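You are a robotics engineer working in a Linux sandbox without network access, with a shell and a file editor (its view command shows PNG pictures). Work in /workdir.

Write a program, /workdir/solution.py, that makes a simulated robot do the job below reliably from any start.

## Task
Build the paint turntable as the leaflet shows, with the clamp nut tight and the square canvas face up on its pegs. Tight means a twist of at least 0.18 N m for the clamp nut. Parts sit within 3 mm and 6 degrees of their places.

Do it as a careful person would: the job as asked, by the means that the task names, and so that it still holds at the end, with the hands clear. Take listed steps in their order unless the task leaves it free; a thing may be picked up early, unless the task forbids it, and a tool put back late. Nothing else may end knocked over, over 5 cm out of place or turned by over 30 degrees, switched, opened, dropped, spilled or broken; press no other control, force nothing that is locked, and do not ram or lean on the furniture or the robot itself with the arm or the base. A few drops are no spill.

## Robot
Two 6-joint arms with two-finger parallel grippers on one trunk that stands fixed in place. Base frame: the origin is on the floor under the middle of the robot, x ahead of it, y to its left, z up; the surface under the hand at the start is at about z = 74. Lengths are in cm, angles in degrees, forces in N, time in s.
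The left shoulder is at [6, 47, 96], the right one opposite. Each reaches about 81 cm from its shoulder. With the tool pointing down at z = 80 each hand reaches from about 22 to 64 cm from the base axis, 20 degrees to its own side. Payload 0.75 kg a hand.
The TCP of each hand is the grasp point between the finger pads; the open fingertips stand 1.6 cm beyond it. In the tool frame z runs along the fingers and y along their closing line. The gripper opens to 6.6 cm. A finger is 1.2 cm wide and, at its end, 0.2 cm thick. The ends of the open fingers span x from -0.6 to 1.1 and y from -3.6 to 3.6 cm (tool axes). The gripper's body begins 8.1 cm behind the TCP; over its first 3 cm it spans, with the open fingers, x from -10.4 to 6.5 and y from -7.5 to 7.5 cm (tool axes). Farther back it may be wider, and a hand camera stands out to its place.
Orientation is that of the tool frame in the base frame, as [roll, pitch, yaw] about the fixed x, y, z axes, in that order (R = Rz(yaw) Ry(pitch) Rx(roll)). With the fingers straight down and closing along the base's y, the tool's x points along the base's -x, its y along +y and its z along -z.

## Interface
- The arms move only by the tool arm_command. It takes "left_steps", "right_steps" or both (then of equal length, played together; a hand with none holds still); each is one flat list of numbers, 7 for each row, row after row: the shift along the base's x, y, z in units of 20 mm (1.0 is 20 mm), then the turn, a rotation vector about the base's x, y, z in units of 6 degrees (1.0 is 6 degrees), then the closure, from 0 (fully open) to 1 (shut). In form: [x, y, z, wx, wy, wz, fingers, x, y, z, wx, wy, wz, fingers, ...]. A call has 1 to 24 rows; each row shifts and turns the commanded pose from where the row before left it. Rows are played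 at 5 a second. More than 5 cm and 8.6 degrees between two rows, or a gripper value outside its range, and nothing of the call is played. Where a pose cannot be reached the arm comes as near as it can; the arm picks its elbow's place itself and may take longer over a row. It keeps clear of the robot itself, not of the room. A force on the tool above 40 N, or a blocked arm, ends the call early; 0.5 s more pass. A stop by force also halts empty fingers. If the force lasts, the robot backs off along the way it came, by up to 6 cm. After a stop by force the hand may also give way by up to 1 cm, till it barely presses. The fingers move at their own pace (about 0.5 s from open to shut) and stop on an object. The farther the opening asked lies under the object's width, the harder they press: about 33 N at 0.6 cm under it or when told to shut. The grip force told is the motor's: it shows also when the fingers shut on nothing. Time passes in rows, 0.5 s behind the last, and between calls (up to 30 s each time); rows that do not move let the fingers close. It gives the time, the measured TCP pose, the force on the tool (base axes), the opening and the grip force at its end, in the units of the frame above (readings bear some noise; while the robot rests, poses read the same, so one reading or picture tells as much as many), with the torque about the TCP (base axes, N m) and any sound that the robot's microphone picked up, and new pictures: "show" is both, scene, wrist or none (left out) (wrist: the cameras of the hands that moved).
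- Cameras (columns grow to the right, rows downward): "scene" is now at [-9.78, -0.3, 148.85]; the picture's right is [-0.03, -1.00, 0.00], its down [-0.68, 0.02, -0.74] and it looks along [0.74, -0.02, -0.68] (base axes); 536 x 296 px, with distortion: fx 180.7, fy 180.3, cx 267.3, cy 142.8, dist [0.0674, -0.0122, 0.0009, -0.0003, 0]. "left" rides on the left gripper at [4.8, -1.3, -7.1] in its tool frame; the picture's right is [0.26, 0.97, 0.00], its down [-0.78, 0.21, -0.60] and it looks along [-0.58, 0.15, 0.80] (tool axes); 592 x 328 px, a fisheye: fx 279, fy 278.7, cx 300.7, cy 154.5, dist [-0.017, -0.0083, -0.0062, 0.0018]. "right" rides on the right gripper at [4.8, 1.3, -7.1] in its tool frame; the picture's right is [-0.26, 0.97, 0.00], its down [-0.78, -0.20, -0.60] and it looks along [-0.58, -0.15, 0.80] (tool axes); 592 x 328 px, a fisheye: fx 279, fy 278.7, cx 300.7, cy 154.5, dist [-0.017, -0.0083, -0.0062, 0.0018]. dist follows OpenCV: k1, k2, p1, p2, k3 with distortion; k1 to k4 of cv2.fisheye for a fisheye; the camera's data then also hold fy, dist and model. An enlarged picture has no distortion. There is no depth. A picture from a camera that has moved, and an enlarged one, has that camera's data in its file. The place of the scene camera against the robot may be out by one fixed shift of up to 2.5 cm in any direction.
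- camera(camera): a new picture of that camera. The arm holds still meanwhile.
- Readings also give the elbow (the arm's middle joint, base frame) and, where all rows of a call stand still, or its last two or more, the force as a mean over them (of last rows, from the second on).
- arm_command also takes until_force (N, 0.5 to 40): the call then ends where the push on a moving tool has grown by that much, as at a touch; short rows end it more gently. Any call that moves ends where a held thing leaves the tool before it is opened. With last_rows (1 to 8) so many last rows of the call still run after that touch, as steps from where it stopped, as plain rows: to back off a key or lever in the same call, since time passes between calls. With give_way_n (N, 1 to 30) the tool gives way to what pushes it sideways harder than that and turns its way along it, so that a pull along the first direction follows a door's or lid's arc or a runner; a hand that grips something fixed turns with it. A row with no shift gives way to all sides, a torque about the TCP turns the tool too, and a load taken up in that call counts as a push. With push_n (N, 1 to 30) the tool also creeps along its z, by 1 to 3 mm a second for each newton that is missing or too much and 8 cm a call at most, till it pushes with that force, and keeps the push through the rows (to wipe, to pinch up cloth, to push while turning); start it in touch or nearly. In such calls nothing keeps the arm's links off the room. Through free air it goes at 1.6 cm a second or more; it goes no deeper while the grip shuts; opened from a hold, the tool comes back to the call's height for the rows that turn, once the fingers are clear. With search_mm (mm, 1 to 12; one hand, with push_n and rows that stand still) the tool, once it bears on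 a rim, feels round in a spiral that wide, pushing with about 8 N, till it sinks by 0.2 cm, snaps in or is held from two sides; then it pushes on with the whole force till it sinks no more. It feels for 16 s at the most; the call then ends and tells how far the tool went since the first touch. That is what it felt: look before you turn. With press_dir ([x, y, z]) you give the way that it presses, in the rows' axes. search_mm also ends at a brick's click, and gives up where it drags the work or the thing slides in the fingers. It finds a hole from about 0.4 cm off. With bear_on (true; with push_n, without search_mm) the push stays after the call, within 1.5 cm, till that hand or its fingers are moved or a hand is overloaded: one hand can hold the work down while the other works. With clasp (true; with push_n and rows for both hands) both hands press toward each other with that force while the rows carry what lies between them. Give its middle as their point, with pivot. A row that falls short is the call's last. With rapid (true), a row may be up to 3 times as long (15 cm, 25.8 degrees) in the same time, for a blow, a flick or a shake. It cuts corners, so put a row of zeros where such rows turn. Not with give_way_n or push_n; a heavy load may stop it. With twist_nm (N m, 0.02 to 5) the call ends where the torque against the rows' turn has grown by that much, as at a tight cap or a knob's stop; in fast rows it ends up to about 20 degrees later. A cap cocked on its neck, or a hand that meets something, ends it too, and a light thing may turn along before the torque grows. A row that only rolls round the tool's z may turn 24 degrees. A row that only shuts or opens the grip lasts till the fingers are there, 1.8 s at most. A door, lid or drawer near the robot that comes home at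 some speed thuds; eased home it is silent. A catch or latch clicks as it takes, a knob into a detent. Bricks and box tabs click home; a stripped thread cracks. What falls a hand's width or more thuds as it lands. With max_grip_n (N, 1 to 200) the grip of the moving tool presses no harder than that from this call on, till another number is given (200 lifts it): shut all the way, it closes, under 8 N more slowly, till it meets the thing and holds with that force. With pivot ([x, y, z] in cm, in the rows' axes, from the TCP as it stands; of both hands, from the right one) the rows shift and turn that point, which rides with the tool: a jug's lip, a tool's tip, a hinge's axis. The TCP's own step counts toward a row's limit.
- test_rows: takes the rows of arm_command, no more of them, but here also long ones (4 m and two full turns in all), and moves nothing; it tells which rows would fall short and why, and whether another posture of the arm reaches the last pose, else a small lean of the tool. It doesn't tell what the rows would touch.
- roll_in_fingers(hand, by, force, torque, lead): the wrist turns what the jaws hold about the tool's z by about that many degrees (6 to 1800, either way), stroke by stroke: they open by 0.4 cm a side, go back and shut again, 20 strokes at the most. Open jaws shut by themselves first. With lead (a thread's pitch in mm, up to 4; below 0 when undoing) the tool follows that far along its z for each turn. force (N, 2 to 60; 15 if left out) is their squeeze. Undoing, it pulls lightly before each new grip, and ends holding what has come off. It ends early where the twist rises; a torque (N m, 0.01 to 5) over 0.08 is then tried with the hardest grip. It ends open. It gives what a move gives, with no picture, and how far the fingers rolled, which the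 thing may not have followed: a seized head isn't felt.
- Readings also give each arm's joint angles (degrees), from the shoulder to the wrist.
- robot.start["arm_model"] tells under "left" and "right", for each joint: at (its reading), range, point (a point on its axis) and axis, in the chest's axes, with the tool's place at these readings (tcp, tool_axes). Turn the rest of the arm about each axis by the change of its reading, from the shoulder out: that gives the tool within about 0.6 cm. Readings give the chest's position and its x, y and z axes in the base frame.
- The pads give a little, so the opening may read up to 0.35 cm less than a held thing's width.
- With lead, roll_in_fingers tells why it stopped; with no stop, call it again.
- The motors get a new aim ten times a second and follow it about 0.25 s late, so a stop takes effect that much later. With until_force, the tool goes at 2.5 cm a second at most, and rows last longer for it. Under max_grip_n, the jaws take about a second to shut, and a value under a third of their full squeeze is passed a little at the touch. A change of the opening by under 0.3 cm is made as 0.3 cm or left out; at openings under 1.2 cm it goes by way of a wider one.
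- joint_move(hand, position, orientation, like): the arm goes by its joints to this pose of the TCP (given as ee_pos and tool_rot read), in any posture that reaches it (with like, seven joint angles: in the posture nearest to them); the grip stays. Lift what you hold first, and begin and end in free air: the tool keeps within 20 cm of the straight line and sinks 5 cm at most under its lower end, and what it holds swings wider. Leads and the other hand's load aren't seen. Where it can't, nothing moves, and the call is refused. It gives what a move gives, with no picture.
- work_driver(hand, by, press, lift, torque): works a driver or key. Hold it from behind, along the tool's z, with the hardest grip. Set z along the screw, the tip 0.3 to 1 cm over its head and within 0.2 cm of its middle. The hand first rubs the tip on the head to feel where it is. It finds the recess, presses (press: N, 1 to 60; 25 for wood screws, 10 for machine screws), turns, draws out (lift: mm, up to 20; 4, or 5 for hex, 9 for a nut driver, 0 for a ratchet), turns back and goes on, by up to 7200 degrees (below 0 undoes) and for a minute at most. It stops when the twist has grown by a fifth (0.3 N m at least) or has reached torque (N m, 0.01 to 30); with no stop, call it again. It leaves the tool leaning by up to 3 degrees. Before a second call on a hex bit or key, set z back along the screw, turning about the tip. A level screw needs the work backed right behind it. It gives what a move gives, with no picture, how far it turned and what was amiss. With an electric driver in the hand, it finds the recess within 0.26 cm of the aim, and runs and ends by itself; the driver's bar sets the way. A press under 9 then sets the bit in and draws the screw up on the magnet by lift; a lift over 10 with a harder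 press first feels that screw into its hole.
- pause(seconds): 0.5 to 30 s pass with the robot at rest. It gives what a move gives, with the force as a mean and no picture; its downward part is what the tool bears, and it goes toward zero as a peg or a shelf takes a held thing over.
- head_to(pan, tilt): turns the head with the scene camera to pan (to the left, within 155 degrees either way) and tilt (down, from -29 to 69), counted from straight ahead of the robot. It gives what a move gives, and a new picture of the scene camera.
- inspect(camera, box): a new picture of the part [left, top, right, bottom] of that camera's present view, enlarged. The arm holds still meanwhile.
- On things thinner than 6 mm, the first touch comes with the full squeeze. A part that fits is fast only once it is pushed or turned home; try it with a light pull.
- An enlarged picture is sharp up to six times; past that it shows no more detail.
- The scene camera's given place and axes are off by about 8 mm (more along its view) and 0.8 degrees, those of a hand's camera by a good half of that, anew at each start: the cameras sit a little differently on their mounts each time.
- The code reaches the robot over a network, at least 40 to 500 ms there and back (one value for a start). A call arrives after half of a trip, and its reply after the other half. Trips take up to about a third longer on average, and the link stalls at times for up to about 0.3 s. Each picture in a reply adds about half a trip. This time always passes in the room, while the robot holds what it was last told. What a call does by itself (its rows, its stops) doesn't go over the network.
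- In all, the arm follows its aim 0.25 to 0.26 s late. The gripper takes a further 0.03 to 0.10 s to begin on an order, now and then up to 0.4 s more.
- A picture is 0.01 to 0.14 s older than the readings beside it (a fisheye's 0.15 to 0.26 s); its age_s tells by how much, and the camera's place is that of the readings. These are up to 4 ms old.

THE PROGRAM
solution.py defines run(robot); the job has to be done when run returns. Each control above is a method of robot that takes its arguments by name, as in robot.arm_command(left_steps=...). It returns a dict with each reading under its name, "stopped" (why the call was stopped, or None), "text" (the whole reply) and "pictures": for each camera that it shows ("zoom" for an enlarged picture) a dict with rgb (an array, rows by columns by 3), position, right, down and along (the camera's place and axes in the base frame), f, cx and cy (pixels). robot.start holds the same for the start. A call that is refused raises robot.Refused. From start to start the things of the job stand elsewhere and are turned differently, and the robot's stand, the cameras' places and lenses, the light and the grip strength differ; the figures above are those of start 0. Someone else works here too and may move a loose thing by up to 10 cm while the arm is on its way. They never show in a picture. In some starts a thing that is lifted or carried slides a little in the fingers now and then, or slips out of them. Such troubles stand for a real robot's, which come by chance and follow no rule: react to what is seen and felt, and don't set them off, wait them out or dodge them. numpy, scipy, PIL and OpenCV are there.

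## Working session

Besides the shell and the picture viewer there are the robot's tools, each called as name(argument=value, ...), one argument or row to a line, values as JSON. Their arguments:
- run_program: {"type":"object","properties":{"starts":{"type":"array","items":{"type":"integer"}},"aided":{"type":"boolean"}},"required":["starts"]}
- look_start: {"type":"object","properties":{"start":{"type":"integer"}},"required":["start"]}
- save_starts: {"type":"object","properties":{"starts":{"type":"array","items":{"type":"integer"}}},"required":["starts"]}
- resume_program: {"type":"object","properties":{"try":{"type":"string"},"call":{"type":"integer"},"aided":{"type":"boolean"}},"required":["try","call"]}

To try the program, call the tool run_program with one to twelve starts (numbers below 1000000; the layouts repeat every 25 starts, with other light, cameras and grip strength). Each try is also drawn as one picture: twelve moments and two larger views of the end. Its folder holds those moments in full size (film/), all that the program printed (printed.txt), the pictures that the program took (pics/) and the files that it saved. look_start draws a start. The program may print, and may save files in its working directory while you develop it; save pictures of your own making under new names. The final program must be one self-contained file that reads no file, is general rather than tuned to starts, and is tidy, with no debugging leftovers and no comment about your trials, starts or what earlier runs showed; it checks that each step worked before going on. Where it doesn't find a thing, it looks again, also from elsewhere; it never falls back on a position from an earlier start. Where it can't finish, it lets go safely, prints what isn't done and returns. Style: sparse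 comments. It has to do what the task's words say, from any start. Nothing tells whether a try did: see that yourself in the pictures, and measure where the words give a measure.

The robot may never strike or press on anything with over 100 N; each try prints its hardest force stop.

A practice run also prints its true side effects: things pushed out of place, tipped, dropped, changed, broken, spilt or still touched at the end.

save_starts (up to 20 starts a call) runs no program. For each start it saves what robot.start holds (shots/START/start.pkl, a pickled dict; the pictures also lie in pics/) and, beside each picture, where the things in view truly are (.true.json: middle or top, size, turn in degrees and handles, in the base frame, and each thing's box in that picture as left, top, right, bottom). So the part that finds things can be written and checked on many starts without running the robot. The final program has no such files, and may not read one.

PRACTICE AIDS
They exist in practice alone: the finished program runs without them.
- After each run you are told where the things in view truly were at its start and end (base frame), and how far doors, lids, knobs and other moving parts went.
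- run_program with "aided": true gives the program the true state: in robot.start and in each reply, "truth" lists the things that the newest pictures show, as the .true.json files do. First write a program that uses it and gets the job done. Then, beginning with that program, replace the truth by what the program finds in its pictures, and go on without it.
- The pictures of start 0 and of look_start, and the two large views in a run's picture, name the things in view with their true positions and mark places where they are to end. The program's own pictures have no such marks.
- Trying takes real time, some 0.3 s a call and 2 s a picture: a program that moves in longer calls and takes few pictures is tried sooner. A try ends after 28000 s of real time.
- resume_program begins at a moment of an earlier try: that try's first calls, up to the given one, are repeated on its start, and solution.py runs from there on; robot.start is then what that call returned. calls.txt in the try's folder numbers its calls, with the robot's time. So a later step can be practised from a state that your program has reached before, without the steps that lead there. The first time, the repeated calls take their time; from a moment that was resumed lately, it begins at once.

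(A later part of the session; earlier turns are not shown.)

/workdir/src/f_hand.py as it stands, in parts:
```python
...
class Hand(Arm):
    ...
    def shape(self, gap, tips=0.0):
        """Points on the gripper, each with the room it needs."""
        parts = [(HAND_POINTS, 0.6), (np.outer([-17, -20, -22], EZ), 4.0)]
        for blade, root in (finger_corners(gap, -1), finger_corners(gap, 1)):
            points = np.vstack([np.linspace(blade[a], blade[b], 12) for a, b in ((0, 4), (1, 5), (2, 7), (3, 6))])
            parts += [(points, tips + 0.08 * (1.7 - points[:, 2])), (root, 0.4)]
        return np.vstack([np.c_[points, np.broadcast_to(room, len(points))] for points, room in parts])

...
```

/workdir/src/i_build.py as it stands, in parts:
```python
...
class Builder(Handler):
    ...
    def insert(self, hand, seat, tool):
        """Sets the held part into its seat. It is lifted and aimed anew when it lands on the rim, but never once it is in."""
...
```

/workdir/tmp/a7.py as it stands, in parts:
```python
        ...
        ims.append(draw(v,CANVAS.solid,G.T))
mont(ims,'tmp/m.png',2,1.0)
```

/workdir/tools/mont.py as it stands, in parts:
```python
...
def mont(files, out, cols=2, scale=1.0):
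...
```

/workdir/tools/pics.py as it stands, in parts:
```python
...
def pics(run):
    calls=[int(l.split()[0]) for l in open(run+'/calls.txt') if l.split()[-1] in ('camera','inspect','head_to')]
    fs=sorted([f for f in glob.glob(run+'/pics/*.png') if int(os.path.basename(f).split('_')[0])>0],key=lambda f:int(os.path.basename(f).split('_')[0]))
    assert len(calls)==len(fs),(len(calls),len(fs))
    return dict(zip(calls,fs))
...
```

run_program(
  starts=[45,48,101,104,113],
  aided=false,
)

```text
start 45: the program ran to its end; ended at 1614 s after 984 calls; force stops 0; side effects: none; picture: runs/080_start45/film.png
truly, at the start (base frame, cm): thrust bearing middle [49.6, 16.1, 75.4], turned 99.0 degrees; turntable hub middle [44.7, 23.6, 77.5], turned 0.0 degrees; turntable arm middle [54.6, 36.4, 75.5], turned 97.0 degrees; turntable arm middle [61.8, 26.0, 75.5], turned -90.0 degrees; thick washer middle [54.6, 17.9, 75.1], turned -110.0 degrees; canvas peg middle [36.1, 23.4, 76.0], turned -157.0 degrees; canvas peg middle [33.2, 7.0, 76.2], turned 93.0 degrees; canvas peg middle [66.3, 24.5, 77.0], turned -121.0 degrees; canvas peg middle [62.4, 13.5, 77.0], turned -82.0 degrees; square canvas middle [50.8, -41.6, 82.5], turned -90.0 degrees; splash wall middle [50.8, -21.9, 80.4], turned 0.0 degrees; splash wall middle [50.8, -26.4, 80.4], turned 0.0 degrees; splash wall middle [50.8, -30.9, 80.4], turned 0.0 degrees; splash wall middle [50.8, -35.4, 80.4], turned 0.0 degrees; clamp nut middle [41.9, 38.5, 75.5], turned 66.0 degrees; turntable base middle [50.8, -4.0, 77.2], turned -90.0 degrees
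truly, at the end (base frame, cm): thrust bearing middle [50.8, -4.0, 77.2], turned 40.0 degrees; turntable hub middle [50.8, -4.0, 80.3], turned 41.0 degrees; turntable arm middle [50.8, -4.0, 80.8], turned -135.0 degrees; turntable arm middle [50.8, -4.0, 80.8], turned 135.0 degrees; thick washer middle [50.9, -4.0, 81.6], turned 114.0 degrees; canvas peg middle [46.2, -8.5, 82.4], turned 90.0 degrees; canvas peg middle [55.4, -8.5, 82.4], turned -149.0 degrees; canvas peg middle [55.4, 0.5, 82.4], turned 35.0 degrees; canvas peg middle [46.3, 0.5, 82.4], turned -120.0 degrees; square canvas middle [50.7, -4.1, 84.4], turned -180.0 degrees; splash wall middle [38.1, -4.1, 81.6], turned 90.0 degrees; splash wall middle [50.8, 8.9, 81.6], turned 0.0 degrees; splash wall middle [50.8, -16.9, 81.6], turned 0.0 degrees; splash wall middle [63.7, -4.1, 81.6], turned 90.0 degrees; clamp nut middle [50.8, -4.0, 82.5], turned -56.0 degrees
The turntable is built.

start 48: the program ran to its end; ended at 1129 s after 665 calls; force stops 0; side effects: none; picture: runs/080_start48/film.png
truly, at the start (base frame, cm): thrust bearing middle [39.3, 14.7, 75.4], turned 5.0 degrees; turntable hub middle [46.9, 25.6, 77.5], turned -149.0 degrees; turntable arm middle [54.7, 29.1, 75.5], turned 97.0 degrees; turntable arm middle [68.1, 32.8, 75.4], turned 34.0 degrees; thick washer middle [67.2, 22.7, 75.1], turned -96.0 degrees; canvas peg middle [47.8, 16.8, 77.0], turned 22.0 degrees; canvas peg middle [43.7, 28.2, 76.1], turned 160.0 degrees; canvas peg middle [32.9, 27.0, 76.1], turned -166.0 degrees; canvas peg middle [32.8, 13.5, 76.1], turned -125.0 degrees; square canvas middle [50.8, -41.5, 82.5], turned -90.0 degrees; splash wall middle [50.8, -21.8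, 80.4], turned 0.0 degrees; splash wall middle [50.8, -26.3, 80.4], turned 0.0 degrees; splash wall middle [50.8, -30.8, 80.4], turned 0.0 degrees; splash wall middle [50.8, -35.3, 80.4], turned 0.0 degrees; clamp nut middle [63.5, 14.9, 75.5], turned -91.0 degrees; turntable base middle [50.8, -4.0, 77.2], turned -90.0 degrees
truly, at the end (base frame, cm): thrust bearing middle [50.8, -4.0, 77.2], turned 46.0 degrees; turntable hub middle [50.8, -4.0, 80.3], turned -46.0 degrees; turntable arm middle [50.8, -3.9, 80.8], turned -136.0 degrees; turntable arm middle [50.8, -3.9, 80.8], turned -46.0 degrees; thick washer middle [51.2, -4.4, 82.7], turned -140.0 degrees; canvas peg middle [47.8, 16.8, 77.0], turned 22.0 degrees; canvas peg middle [43.7, 28.2, 76.1], turned 160.0 degrees; canvas peg middle [32.9, 27.0, 76.1], turned -166.0 degrees; canvas peg middle [32.8, 13.5, 76.1], turned -125.0 degrees; square canvas middle [50.8, -41.6, 82.5], turned -90.0 degrees; splash wall middle [50.8, -21.7, 80.4], turned 0.0 degrees; splash wall middle [50.8, -26.2, 80.4], turned 0.0 degrees; splash wall middle [50.8, -30.7, 80.4], turned 0.0 degrees; splash wall middle [50.8, -35.2, 80.4], turned 0.0 degrees; clamp nut middle [63.5, 14.9, 75.5], turned -91.0 degrees
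Setback: the washer slipped out of the fingers
Setback: the washer is not to be found
Setback: the washer is not to be found
Setback: the washer is not to be found
Setback: the washer is not to be found
Setback: the washer is not to be found
Setback: the washer is not to be found
Setback: the washer is not to be found
Setback: the washer is not to be found
Not done: the washer is not fitted; the clamp nut is not tight; the pegs are not all in; the canvas is not on its pegs; the far wall is not in; the right wall is not in; the left wall is not in; the near wall is not in; the canvas is not in the middle.

start 101: the program ran to its end; ended at 1140 s after 666 calls; force stops 0; side effects: none; picture: runs/080_start101/film.png
truly, at the start (base frame, cm): thrust bearing middle [62.1, 14.4, 75.4], turned 18.0 degrees; turntable hub middle [58.9, 21.7, 77.5], turned 7.0 degrees; turntable arm middle [49.8, 21.0, 75.5], turned -90.0 degrees; turntable arm middle [44.6, 34.4, 75.4], turned 94.0 degrees; thick washer middle [28.9, 30.3, 75.1], turned -35.0 degrees; canvas peg middle [45.5, 14.0, 77.0], turned 177.0 degrees; canvas peg middle [54.3, 34.5, 77.0], turned -84.0 degrees; canvas peg middle [28.2, 13.2, 76.1], turned 51.0 degrees; canvas peg middle [33.9, 9.9, 77.0], turned -141.0 degrees; square canvas middle [45.8, -46.6, 82.5], turned -90.0 degrees; splash wall middle [45.8, -26.9, 80.4], turned 0.0 degrees; splash wall middle [45.8, -31.4, 80.4], turned 0.0 degrees; splash wall middle [45.8, -35.9, 80.4], turned 0.0 degrees; splash wall middle [45.8, -40.4, 80.4], turned 0.0 degrees; clamp nut middle [28.4, 35.6, 75.3], turned -15.0 degrees; turntable base middle [45.8, -9.0, 77.2], turned -90.0 degrees
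truly, at the end (base frame, cm): turntable hub middle [45.8, -9.0, 80.3], turned 100.0 degrees; turntable arm middle [45.8, -9.0, 80.8], turned 12.0 degrees; turntable arm middle [45.8, -9.0, 80.8], turned -79.0 degrees; thick washer middle [46.2, -9.1, 82.8], turned 109.0 degrees; canvas peg middle [45.5, 14.0, 77.0], turned 177.0 degrees; canvas peg middle [54.3, 34.5, 77.0], turned -84.0 degrees; canvas peg middle [28.2, 13.2, 76.1], turned 51.0 degrees; canvas peg middle [33.9, 9.9, 77.0], turned -141.0 degrees; square canvas middle [45.8, -46.6, 82.5], turned -90.0 degrees; splash wall middle [45.8, -26.8, 80.4], turned 0.0 degrees; splash wall middle [45.8, -31.3, 80.4], turned 0.0 degrees; splash wall middle [45.8, -35.8, 80.4], turned 0.0 degrees; splash wall middle [45.8, -40.3, 80.4], turned 0.0 degrees; clamp nut middle [28.4, 35.7, 75.2], turned -16.0 degrees
Setback: the washer did not stay in its place
Setback: the washer is not to be found
Setback: the washer is not to be found
Setback: the washer is not to be found
Setback: the washer is not to be found
Setback: the washer is not to be found
Setback: the washer is not to be found
Setback: the washer is not to be found
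Setback: the washer is not to be found
Not done: the washer is not fitted; the clamp nut is not tight; the pegs are not all in; the canvas is not on its pegs; the far wall is not in; the right wall is not in; the left wall is not in; the near wall is not in; the canvas is not in the middle.

start 104: the program ran to its end; ended at 1862 s after 900 calls; force stops 0; side effects: none; picture: runs/080_start104/film.png
truly, at the start (base frame, cm): thrust bearing middle [43.4, 22.2, 75.4], turned 140.0 degrees; turntable hub middle [38.6, 33.3, 77.5], turned 143.0 degrees; turntable arm middle [54.8, 26.0, 75.5], turned -90.0 degrees; turntable arm middle [63.7, 33.1, 75.5], turned -66.0 degrees; thick washer middle [52.0, 13.7, 75.1], turned -66.0 degrees; canvas peg middle [50.8, 24.4, 77.0], turned 8.0 degrees; canvas peg middle [64.5, 21.2, 77.0], turned 9.0 degrees; canvas peg middle [48.0, 37.2, 77.0], turned 156.0 degrees; canvas peg middle [32.9, 16.2, 76.1], turned -88.0 degrees; square canvas middle [50.8, -41.6, 82.5], turned -90.0 degrees; splash wall middle [50.8, -22.2, 80.4], turned 0.0 degrees; splash wall middle [50.8, -26.7, 80.4], turned 0.0 degrees; splash wall middle [50.8, -31.2, 80.4], turned 0.0 degrees; splash wall middle [50.8, -35.7, 80.4], turned 0.0 degrees; clamp nut middle [32.1, 24.8, 74.6], turned -61.0 degrees; turntable base middle [50.8, -4.0, 77.2], turned -90.0 degrees
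truly, at the end (base frame, cm): thrust bearing middle [50.4, -4.1, 77.2], turned 27.0 degrees; turntable hub middle [50.5, -4.1, 80.3], turned 131.0 degrees; turntable arm middle [50.5, -4.1, 80.8], turned -135.0 degrees; turntable arm middle [50.5, -4.1, 80.8], turned 135.0 degrees; canvas peg middle [45.9, -8.6, 82.4], turned -48.0 degrees; canvas peg middle [46.0, 0.4, 82.4], turned -51.0 degrees; canvas peg middle [54.9, -8.6, 82.4], turned -90.0 degrees; canvas peg middle [55.0, 0.4, 82.4], turned 77.0 degrees; square canvas middle [50.3, -4.3, 84.4], turned 179.0 degrees; splash wall middle [37.8, -4.0, 81.6], turned 90.0 degrees; splash wall middle [50.5, 8.8, 81.6], turned 0.0 degrees; splash wall middle [50.3, -17.0, 81.6], turned 0.0 degrees; splash wall middle [63.2, -4.2, 81.6], turned 90.0 degrees; clamp nut middle [50.5, -4.1, 82.5], turned 64.0 degrees
The turntable is built.

start 113: the program ran to its end; ended at 2379 s after 1249 calls; force stops 0; side effects: none; picture: runs/080_start113/film.png
truly, at the start (base frame, cm): thrust bearing middle [42.4, 14.9, 75.4], turned 85.0 degrees; turntable hub middle [43.5, 32.9, 77.5], turned 174.0 degrees; turntable arm middle [68.1, 26.6, 75.4], turned -96.0 degrees; turntable arm middle [49.5, 26.0, 75.5], turned -3.0 degrees; thick washer middle [48.9, 15.6, 75.1], turned 87.0 degrees; canvas peg middle [41.1, 40.9, 76.1], turned -93.0 degrees; canvas peg middle [50.0, 31.1, 77.0], turned 105.0 degrees; canvas peg middle [34.3, 15.0, 77.0], turned 53.0 degrees; canvas peg middle [58.7, 39.8, 77.0], turned 10.0 degrees; square canvas middle [50.8, -41.6, 82.5], turned -90.0 degrees; splash wall middle [50.8, -21.9, 80.4], turned 0.0 degrees; splash wall middle [50.8, -26.4, 80.4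], turned 0.0 degrees; splash wall middle [50.8, -30.9, 80.4], turned 0.0 degrees; splash wall middle [50.8, -35.4, 80.4], turned 0.0 degrees; clamp nut middle [46.8, 39.1, 75.5], turned -37.0 degrees; turntable base middle [50.8, -4.0, 77.2], turned -90.0 degrees
truly, at the end (base frame, cm): thrust bearing middle [50.8, -4.1, 77.2], turned 60.0 degrees; turntable hub middle [50.7, -4.1, 80.3], turned -52.0 degrees; turntable arm middle [50.7, -4.1, 80.8], turned -138.0 degrees; turntable arm middle [50.7, -4.1, 80.8], turned 132.0 degrees; thick washer middle [50.7, -4.1, 81.6], turned -27.0 degrees; canvas peg middle [55.5, 0.2, 82.4], turned -126.0 degrees; canvas peg middle [46.4, 0.7, 82.4], turned 134.0 degrees; canvas peg middle [55.0, -8.8, 82.4], turned 172.0 degrees; square canvas middle [50.8, -4.1, 84.4], turned 177.0 degrees; splash wall middle [43.9, -29.2, 77.0], turned -10.0 degrees; splash wall middle [50.9, 8.8, 81.6], turned 0.0 degrees; splash wall middle [50.8, -17.0, 81.6], turned 0.0 degrees; splash wall middle [63.5, -4.2, 81.6], turned 90.0 degrees; clamp nut middle [50.7, -4.1, 82.5], turned -157.0 degrees
Setback: the hub cannot be taken
Setback: the left arm was stopped: stopped in row 5 (left hand): the held thing left the tool; the commanded pose is now the measured one
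Setback: the blue arm is not where it was
Setback: the blue arm did not stay in its place
Setback: the right arm was stopped: stopped in row 5 (right hand): the held thing left the tool; the commanded pose is now the measured one
Setback: the right arm was stopped: stopped in row 11 (right hand): the held thing left the tool; the commanded pose is now the measured one
Setback: the wall is out of reach
Setback: the wall is out of reach
Setback: the wall is out of reach
Setback: the wall is out of reach
Setback: the wall is out of reach
Setback: the wall is out of reach
Setback: the wall is out of reach
Setback: the wall is out of reach
Not done: the near wall is not in; the canvas is not in the middle.
```

```bash
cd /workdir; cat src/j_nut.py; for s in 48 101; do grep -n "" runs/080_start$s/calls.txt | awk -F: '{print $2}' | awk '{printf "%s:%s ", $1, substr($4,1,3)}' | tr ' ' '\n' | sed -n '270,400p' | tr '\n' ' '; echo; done
```

```text
# ---------------------------------------------------------------- the clamp nut

QUARTER = np.pi / 2
PITCH, TIGHT = 0.125, 0.29
PUSHER, CRANK_LEVEL, CRANK_RADIUS, CRANK_RISE = np.array([0.2, 0, 0.3]), 5.9, 7.2, 3.3
SWEPT_MODEL = Solid([Round(HUB_SEAT + FLANGE, HUB_SEAT + FLANGE + ARM_HEIGHT, ARM_HALF + 0.2)])
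Push = collections.namedtuple("Push", "home lean swivel roll end")


class Fitter(Builder):

    def sight_part(self, hand, seat, highest):
        """A part as it hangs at its seat, and how high."""
        kind, place = seat.kind, self.place_of(seat)
        part = lattice(2.5, 2.5, 2.5, 0) + kind.middle if kind.long else kind.solid.bounds.corners * 1.2
        wide, near = hand.look(), hand.look(np.vstack([apply(shifted(place, EZ * z), part) for z in (-0.5, highest)]))
        self.check_base(hand, [wide])
        if self.on_rotor:
            self.check_rotor(hand, [wide, near], 20 * DEG)
        place, views = self.place_of(seat), [wide, near] if kind.long else [near]
        screen = Group(self.rotor_bodies() + [(HAND_MODEL, self.other(hand).T)])
        shifts = np.array([EZ * z for z in np.arange(-0.1, highest, 0.05)])
        starts = [place] + search(near, kind.solid, [place], shifts, int(near.f[0] / 150) + 1, 3, screen)
        sigma = play(place, place, [0.03, 0.03, 1.0, 0.05, 0.05, 0.03])
        fit = max((Fit(views, kind.solid, T, sigma, (int(near.f[0] / 100) + 4, 4), place, screen) for T in starts), key=lambda f: f.score)
        self.last_view = near  #dev
        return Thing(kind, fit.T, fit.score, True), fit.T[2, 3] - place[2, 3]

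    def crank_pose(self, push, angle, rise=0.0, out=0.0):
        """The pusher at an angle round the spindle; it leans the more the farther that is from its shoulder."""
        lean = push.lean + 0.6 * push.lean * (1 - np.cos(angle - push.home))
        R = tool_axes(push.home + np.pi + push.swivel, lean) @ about_z(push.roll)
        return pose(apply(self.anchor, (CRANK_LEVEL + rise) * EZ) + (CRANK_RADIUS + out) * flat(angle) - R @ PUSHER, R)

    def crankings(self, holder, hand, nut):
        """Ways for one hand to hold the nut while the other pushes the arms round: cost, grip and push."""
        still, grips, pushes = self.standing() + self.lying(), [], []
        for G, S in itertools.product(NUT.grasps[-4:], NUT.turns):
            joints = [holder.joints(shifted(nut @ S @ G, way)) for way in (0 * EZ, 4 * EZ)]
            strain = max(holder.strain(q) for q in joints)
            if strain < 1 and self.room(holder, joints, holder.shape(4.4), still + [(SWEPT_MODEL, self.base)])[0].min() > 0.05:
                grips.append((2 * strain, nut @ S @ G))
        home, shape = heading(hand.shoulder - self.base[:3, 3]), hand.shape(0.0)
        for lean, swivel, roll, end in itertools.product(range(20, 51, 5), (-25, -10, 0, 10, 25), (0, -90, 90, -130, 130), (25, 45, 60, 75)):
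            push = Push(home, lean * DEG, swivel * DEG, roll * DEG, home + end * DEG)
            joints = [hand.joints(self.crank_pose(push, push.end - a * DEG, rise)) for a in range(0, 121, 30) for rise in (0, CRANK_RISE)]
            strain = max(hand.strain(q) for q in joints)
            if strain < 1:
                pushes.append((2 * strain + max(70 + swivel - end, 0) / 50, push, joints))
        for cost, push, joints in sorted(pushes, key=first)[:150]:
            points = hand.sweep(joints, shape)
            if clearance(points, still).min() > 0.5:
                for more, grip in sorted(grips, key=first)[:24]:
                    spare = clearance(points, holder.bodies(grip, 4.4)).min()
                    if spare > 0.5:
                        yield cost + more + 3 * ramp(spare, 3.5, 0.5), grip, push

    def start_stroke(self, hand, push):
        """The way down behind the next arm, the angle at which it ends, and by how much the stroke turns that arm."""
        bare, arm = hand.shape(0.0) * [1, 1, 1, 0], heading((self.base @ self.rotor)[:3, 0])
        q = hand.joints(self.crank_pose(push, push.end))
        lag = next((a for a in np.arange(40, 4, -2) * DEG if self.room(hand, [q], bare, self.rotor_bodies(push.end + a - arm))[0][0] < 0), 0.2)
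        by = (push.end + lag - arm - 20 * DEG) % QUARTER + 20 * DEG
        angle = push.end + lag - by - 38 * DEG
        way = [self.crank_pose(push, angle, rise) for rise in (CRANK_RISE, CRANK_RISE, 0)]
        if np.linalg.norm(apply(hand.T, PUSHER) - self.base[:3, 3]) > 18:
            self.travel(hand, way[0])
        return way, angle, by

    def way_back(self, push, angle):
        return [self.crank_pose(push, angle - a * DEG, rise) for a, rise in ((0, 0), (8, 0), (12, CRANK_RISE), (50, CRANK_RISE))]

    def quick_stroke(self, hand, push):
        way, angle, by = self.start_stroke(hand, push)
        arc = [self.crank_pose(push, a) for a in np.linspace(angle, push.end, int((push.end - angle) / (16 * DEG)) + 2)[1:]]
        hand.go(*way, *arc, *self.way_back(push, push.end), step=2.6)
        self.rotor = self.rotor @ spin(by)

    def gentle_stroke(self, hand, push):
        """A stroke that ends when the nut is tight. Returns the greatest twist that the holding hand felt."""
        holder, (way, angle, by) = self.other(hand), self.start_stroke(hand, push)
        trim, twist, most = np.zeros(2), 0.0, 0.0
        while angle < push.end and most < TIGHT:
            angle = min(angle + (9 if twist > 0.1 else 22) * DEG, push.end)
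            hand.go(*way, self.crank_pose(push, angle, *trim), step=2.0, free=False)
            way, at = [], apply(hand.T, PUSHER) - self.anchor[:3, 3]
            trim = np.clip(trim + 0.7 * np.array([CRANK_LEVEL - at[2], CRANK_RADIUS - np.hypot(*at[:2])]), -0.8, 0.8)
            twist = hand.reply[holder.name + "_wrist_torque"][2]
            if twist > 0.2:
                twist = np.mean([self.robot.pause(seconds=0.5)[holder.name + "_wrist_torque"][2] for _ in range(3)])
            most = max(most, twist)
            print('   push %.0f lag %.0f z %.2f r %.2f twist %.2f' % ((push.end - angle) / DEG, wrap(angle - heading(at)) / DEG, at[2], np.hypot(*at[:2]), twist))  #dev
        short = wrap(push.end - heading(at))
        hand.go(*self.way_back(push, push.end - short - 6 * DEG), step=2.6)
        self.rotor = self.rotor @ spin(by - short)
        self.check_rotor(holder, [holder.look()], 45 * DEG)
        return most

    def tighten(self):
        """Holds the nut still and cranks the arms round under it."""
        for holder in self.right, self.left:
            hand = self.other(holder)
            options = list(self.crankings(holder, hand, self.place_of(NUT_SEAT)))
            if options:
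                break
        else:
            raise Trouble("the hands cannot share the room at the nut")
        _, grip, push = min(options, key=first)
        print(holder.name, np.degrees(push) - [0, 0, 0, 0, push.home / DEG])  #dev
        reach = pose(grip[:3, 3] - self.place_of(NUT_SEAT)[:3, 3], grip[:3, :3])
        self.park(hand)
        holder.closure, hand.closure = 1 - 4.5 / OPENING, 1.0
        self.travel(holder, shifted(grip, EZ + 5 * retreat(grip)))
        self.sight_rotor(holder, QUARTER)
        heights, twist = [], 0.0
        while twist < TIGHT:
            nut, height = self.sight_part(holder, NUT_SEAT, 1.2)
            heights.append(height)
            if nut.score < 0.2 or len(heights) > 4 and heights[-5] - height < 0.1:
                break
            grip = shifted(reach, self.place_of(NUT_SEAT)[:3, 3] + EZ * (height - 0.08))
            holder.settle(grip, 0.1, free=False)
            holder.fingers(0)
            quick = int(np.clip((height - 0.14) / (PITCH / 4), 0, 7))
            for _ in range(quick):
                self.quick_stroke(hand, push)
            for _ in range(3 * (not quick)):
                if twist < TIGHT:
                    twist = max(twist, self.gentle_stroke(hand, push))
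            print('crank', heights[-1], quick, twist, self.robot.n)  #dev
            holder.fingers(4.5)
        holder.go(shifted(holder.T, 4.5 * retreat(grip)), step=1.5)
        self.park(hand)
        self.sight_rotor(holder, QUARTER)
        if twist < TIGHT - 0.04 or self.sight_part(holder, NUT_SEAT, 1.2)[1] > 0.2:
            raise Trouble("the clamp nut does not get tight")


270:arm 271:arm 272:arm 273:arm 274:arm 275:arm 276:arm 277:arm 278:arm 279:arm 280:arm 281:cam 282:ins 283:arm 284:arm 285:cam 286:ins 287:arm 288:arm 289:arm 290:arm 291:arm 292:arm 293:arm 294:arm 295:arm 296:arm 297:arm 298:arm 299:arm 300:cam 301:ins 302:arm 303:cam 304:ins 305:arm 306:arm 307:arm 308:arm 309:arm 310:arm 311:arm 312:arm 313:arm 314:arm 315:arm 316:arm 317:arm 318:cam 319:ins 320:arm 321:arm 322:cam 323:ins 324:arm 325:arm 326:arm 327:arm 328:arm 329:arm 330:arm 331:arm 332:arm 333:arm 334:arm 335:arm 336:arm 337:arm 338:arm 339:cam 340:ins 341:pau 342:arm 343:arm 344:pau 345:arm 346:ins 347:arm 348:cam 349:arm 350:ins 351:ins 352:ins 353:ins 354:arm 355:cam 356:ins 357:arm 358:ins 359:ins 360:ins 361:ins 362:ins 363:ins 364:ins 365:ins 366:arm 367:cam 368:arm 369:cam 370:arm 371:cam 372:arm 373:cam 374:arm 375:cam 376:arm 377:cam 378:arm 379:arm 380:cam 381:arm 382:cam 383:pau 384:pau 385:arm 386:ins 387:arm 388:cam 389:arm 390:ins 391:ins 392:ins 393:ins 394:arm 395:cam 396:ins 397:arm 398:ins 399:ins 400:ins 
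270:ins 271:arm 272:arm 273:arm 274:arm 275:arm 276:arm 277:arm 278:cam 279:ins 280:arm 281:arm 282:cam 283:ins 284:arm 285:arm 286:arm 287:arm 288:cam 289:ins 290:arm 291:arm 292:cam 293:ins 294:arm 295:cam 296:ins 297:arm 298:ins 299:cam 300:arm 301:arm 302:cam 303:ins 304:arm 305:ins 306:arm 307:arm 308:arm 309:arm 310:arm 311:ins 312:arm 313:arm 314:arm 315:cam 316:ins 317:arm 318:cam 319:ins 320:arm 321:arm 322:arm 323:arm 324:arm 325:arm 326:arm 327:arm 328:arm 329:arm 330:arm 331:cam 332:ins 333:arm 334:arm 335:arm 336:arm 337:arm 338:cam 339:ins 340:pau 341:arm 342:arm 343:pau 344:arm 345:arm 346:arm 347:ins 348:arm 349:cam 350:arm 351:ins 352:ins 353:ins 354:ins 355:arm 356:cam 357:ins 358:arm 359:ins 360:ins 361:ins 362:ins 363:ins 364:ins 365:ins 366:ins 367:arm 368:cam 369:arm 370:cam 371:arm 372:cam 373:arm 374:cam 375:arm 376:cam 377:arm 378:cam 379:arm 380:arm 381:cam 382:arm 383:cam 384:pau 385:pau 386:arm 387:ins 388:arm 389:cam 390:arm 391:ins 392:ins 393:ins 394:ins 395:arm 396:cam 397:ins 398:arm 399:ins 400:ins 
```

View /workdir/runs/080_start113/film.png

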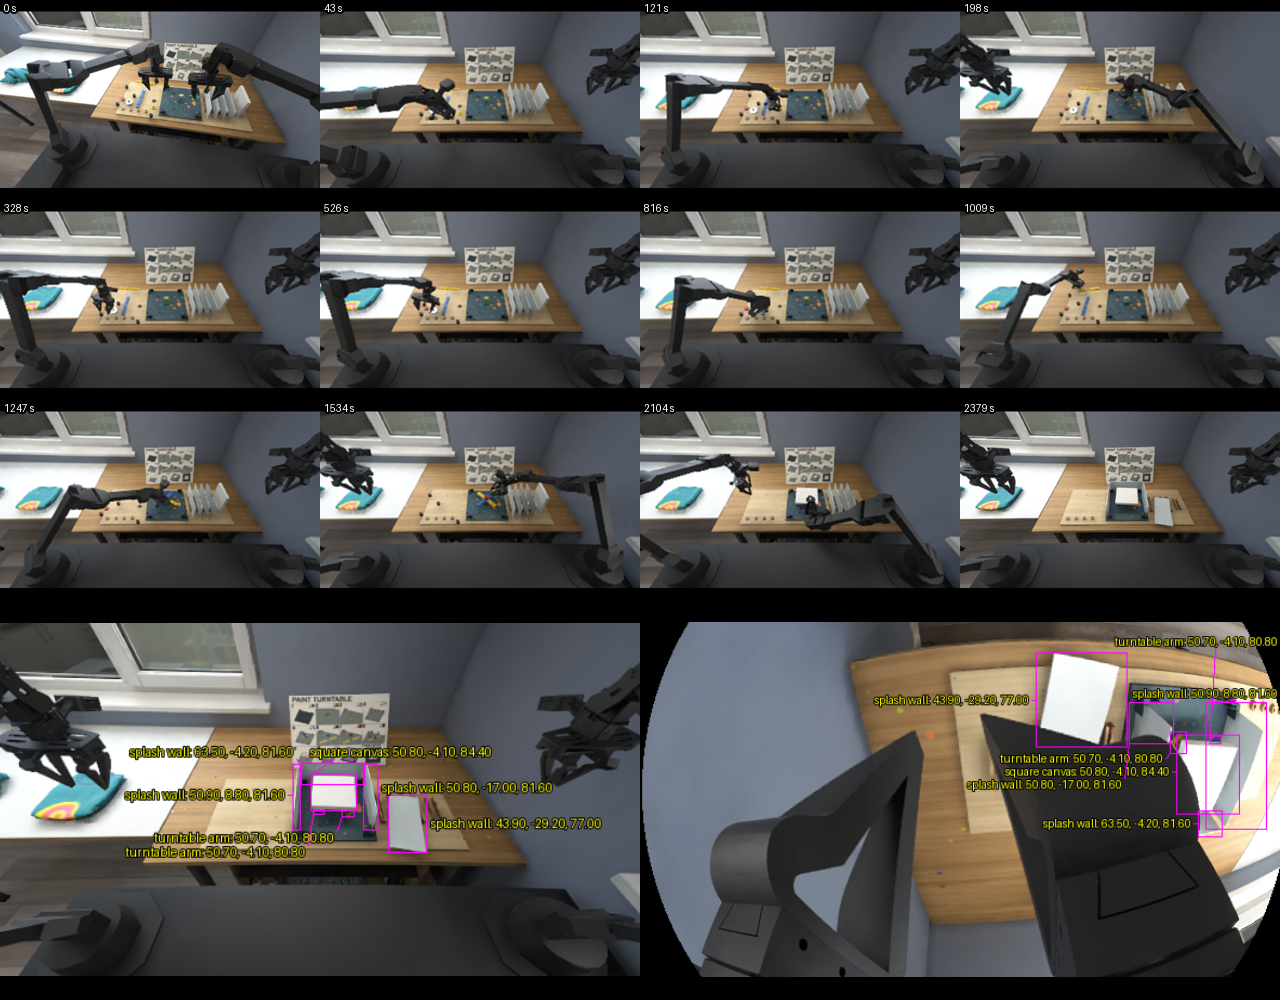

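```bash
cd /workdir && python - <<'E'
import sys,cv2,os
sys.path.insert(0,'/workdir')
from tools.pics import pics
from tools.mont import mont
ims=[]
for run,ns in (('runs/080_start48',(282,286,301,304,319,323,340,356,355,350)),('runs/080_start101',(311,316,319,332,339,357,356,351))):
    p=pics(run)
    for n in ns:
        im=cv2.imread(p[n]); h,w=im.shape[:2]
        if w>h: im=im[:,(w-h)//2:(w+h)//2]
        im=cv2.resize(im,(400,400),interpolation=cv2.INTER_CUBIC); im=(255*(im/255.)**0.7).astype('uint8'); cv2.putText(im,run[-3:]+' '+str(n),(10,30),0,1,(0,255,255),2); ims.append(im)
mont(ims,'tmp/m.png',5,0.75)
E
```

```text
(no output)
```

View /workdir/tmp/m.png

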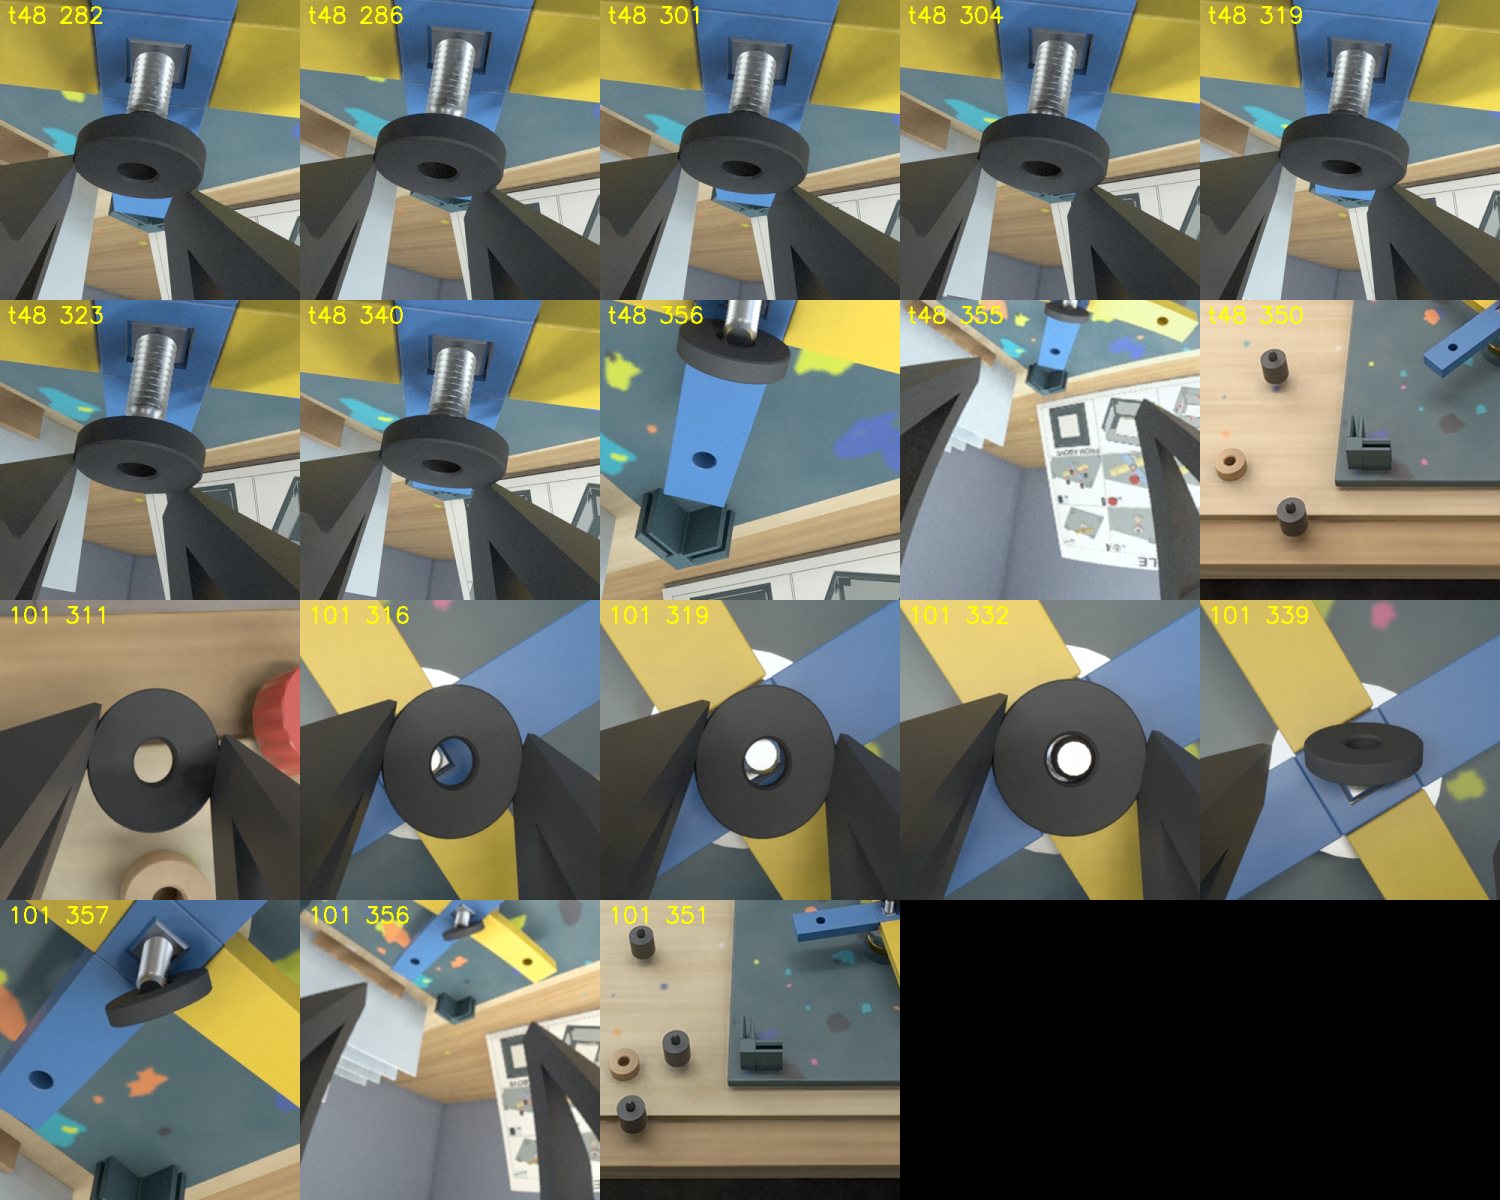

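```bash
cd /workdir; cat runner.py; for r in runs/0[5-8]*; do f=$r/log.txt; [ -f $f ] || f=$r/printed.txt; n=$(grep -c "left the tool\|slipped out" $f); [ $n -gt 0 ] && echo -n "$(basename $r):$n "; done; echo; ls -d runs/0[5-8]* | wc -l
```

```text
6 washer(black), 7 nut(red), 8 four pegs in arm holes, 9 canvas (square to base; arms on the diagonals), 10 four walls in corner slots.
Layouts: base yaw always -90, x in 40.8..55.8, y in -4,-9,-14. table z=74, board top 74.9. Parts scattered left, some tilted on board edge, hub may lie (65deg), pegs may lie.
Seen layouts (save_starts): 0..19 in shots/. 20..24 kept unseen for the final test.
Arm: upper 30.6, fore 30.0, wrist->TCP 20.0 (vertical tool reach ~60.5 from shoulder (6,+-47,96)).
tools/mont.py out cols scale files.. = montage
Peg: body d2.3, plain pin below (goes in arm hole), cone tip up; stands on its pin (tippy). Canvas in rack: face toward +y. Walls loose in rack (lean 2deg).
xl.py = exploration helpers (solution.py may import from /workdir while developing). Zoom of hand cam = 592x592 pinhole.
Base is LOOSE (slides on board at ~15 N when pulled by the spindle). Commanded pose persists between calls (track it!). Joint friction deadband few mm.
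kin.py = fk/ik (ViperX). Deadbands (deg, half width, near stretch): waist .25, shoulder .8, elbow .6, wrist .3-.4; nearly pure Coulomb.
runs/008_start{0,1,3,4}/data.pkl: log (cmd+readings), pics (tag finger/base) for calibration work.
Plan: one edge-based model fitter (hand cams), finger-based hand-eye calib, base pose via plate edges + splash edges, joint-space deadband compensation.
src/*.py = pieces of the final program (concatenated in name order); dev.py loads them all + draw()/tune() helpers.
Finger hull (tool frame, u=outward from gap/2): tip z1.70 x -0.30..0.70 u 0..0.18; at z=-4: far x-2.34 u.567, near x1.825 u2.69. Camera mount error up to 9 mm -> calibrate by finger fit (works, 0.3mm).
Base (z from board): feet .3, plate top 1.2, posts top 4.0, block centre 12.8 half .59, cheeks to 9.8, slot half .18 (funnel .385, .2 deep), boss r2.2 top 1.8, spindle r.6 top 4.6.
Joints creep toward the command (tau~25 s) and the READINGS FOLLOW it (no hidden backlash; true-read const to 0.2mm). Picture is 0.22 s old: wait 0.5 s extra after a move. Fisheye centre -0.5 px.
import sys; sys.path.insert(0,'/workdir')
from head import *
def run(robot): full(robot)
063_start0:2 067_start0:2 067_start1:2 070_start13:2 070_start18:6 070_start2:2 072_start12:4 072_start5:2 074_start28:2 074_start29:4 074_start44:4 075_start35:2 076_start37:4 077_start26:1 079_start23:1 080_start113:3 080_start48:1 
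90
```

```bash
cd /workdir && python - <<'E'
import sys,cv2,os
sys.path.insert(0,'/workdir')
from tools.pics import pics
from tools.mont import mont
run='runs/080_start113'; p=pics(run)
t={int(l.split()[0]):float(l.split()[1]) for l in open(run+'/calls.txt')}
print([(n,int(t[n]),os.path.basename(f).split('_')[1][0]) for n,f in p.items() if 250<t[n]<950])
print([(n,int(t[n]),os.path.basename(f).split('_')[1][0]) for n,f in p.items() if 2000<t[n]<2260])
E
```

```text
[(156, 256, 'z'), (157, 257, 'l'), (160, 274, 'l'), (161, 274, 'z'), (164, 288, 'z'), (165, 289, 'l'), (168, 304, 'l'), (169, 304, 'z'), (172, 317, 'z'), (173, 318, 'l'), (176, 333, 'l'), (177, 333, 'z'), (180, 347, 'z'), (181, 347, 'l'), (184, 366, 'l'), (185, 366, 'z'), (188, 378, 'z'), (189, 382, 'l'), (192, 397, 'l'), (193, 397, 'z'), (196, 411, 'z'), (197, 414, 'l'), (200, 429, 'l'), (201, 429, 'z'), (204, 442, 'z'), (205, 443, 'l'), (208, 459, 'l'), (209, 459, 'z'), (212, 472, 'z'), (213, 473, 'l'), (216, 487, 'l'), (217, 487, 'z'), (220, 501, 'z'), (221, 501, 'l'), (224, 517, 'l'), (225, 517, 'z'), (228, 531, 'z'), (229, 533, 'l'), (232, 548, 'l'), (233, 548, 'z'), (236, 562, 'z'), (237, 562, 'l'), (240, 578, 'l'), (241, 578, 'z'), (244, 592, 'z'), (245, 595, 'l'), (248, 612, 'l'), (249, 612, 'z'), (252, 624, 'z'), (253, 626, 'l'), (256, 644, 'l'), (257, 644, 'z'), (260, 658, 'z'), (261, 659, 'l'), (267, 672, 'z'), (268, 673, 'z'), (269, 675, 'z'), (270, 678, 'z'), (271, 681, 'z'), (273, 688, 'l'), (274, 688, 'z'), (277, 700, 'z'), (278, 704, 'l'), (281, 718, 'l'), (282, 718, 'z'), (285, 732, 'z'), (288, 745, 'l'), (289, 745, 'z'), (292, 759, 'z'), (293, 759, 'l'), (296, 775, 'l'), (297, 776, 'z'), (300, 788, 'z'), (301, 789, 'l'), (304, 803, 'l'), (305, 803, 'z'), (308, 815, 'z'), (309, 816, 'l'), (312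, 833, 'l'), (313, 833, 'z'), (316, 847, 'z'), (317, 852, 'l'), (320, 868, 'l'), (321, 868, 'z'), (324, 882, 'z'), (325, 882, 'l'), (328, 899, 'l'), (329, 900, 'z'), (332, 913, 'z'), (338, 924, 'z'), (341, 931, 'l'), (342, 931, 'z'), (345, 935, 'l'), (346, 935, 'z')]
[(1001, 2005, 'l'), (1002, 2006, 'z'), (1009, 2015, 'l'), (1010, 2015, 'z'), (1013, 2020, 'l'), (1014, 2020, 'z'), (1021, 2041, 'r'), (1023, 2047, 'z'), (1025, 2051, 'r'), (1027, 2053, 'r'), (1032, 2060, 'r'), (1037, 2079, 'z'), (1038, 2079, 'z'), (1041, 2083, 'z'), (1042, 2083, 'z'), (1048, 2091, 'z'), (1049, 2092, 'z'), (1059, 2105, 'z'), (1060, 2105, 'z'), (1066, 2122, 'z'), (1067, 2123, 'z'), (1069, 2127, 'r'), (1071, 2128, 'r'), (1077, 2137, 'r'), (1080, 2144, 'z'), (1081, 2144, 'z'), (1085, 2149, 'z'), (1086, 2149, 'z'), (1089, 2153, 'z'), (1090, 2153, 'z'), (1094, 2160, 'z'), (1095, 2161, 'z'), (1097, 2166, 'r'), (1099, 2168, 'r'), (1105, 2177, 'r'), (1107, 2181, 'z'), (1108, 2182, 'z'), (1112, 2187, 'z'), (1113, 2187, 'z'), (1119, 2195, 'z'), (1120, 2196, 'z'), (1127, 2205, 'z'), (1128, 2206, 'z'), (1130, 2209, 'r'), (1132, 2211, 'r'), (1144, 2230, 'r'), (1146, 2232, 'r'), (1148, 2234, 'r'), (1150, 2237, 'r'), (1152, 2238, 'r'), (1158, 2247, 'r'), (1162, 2257, 'z'), (1163, 2257, 'z')]
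```

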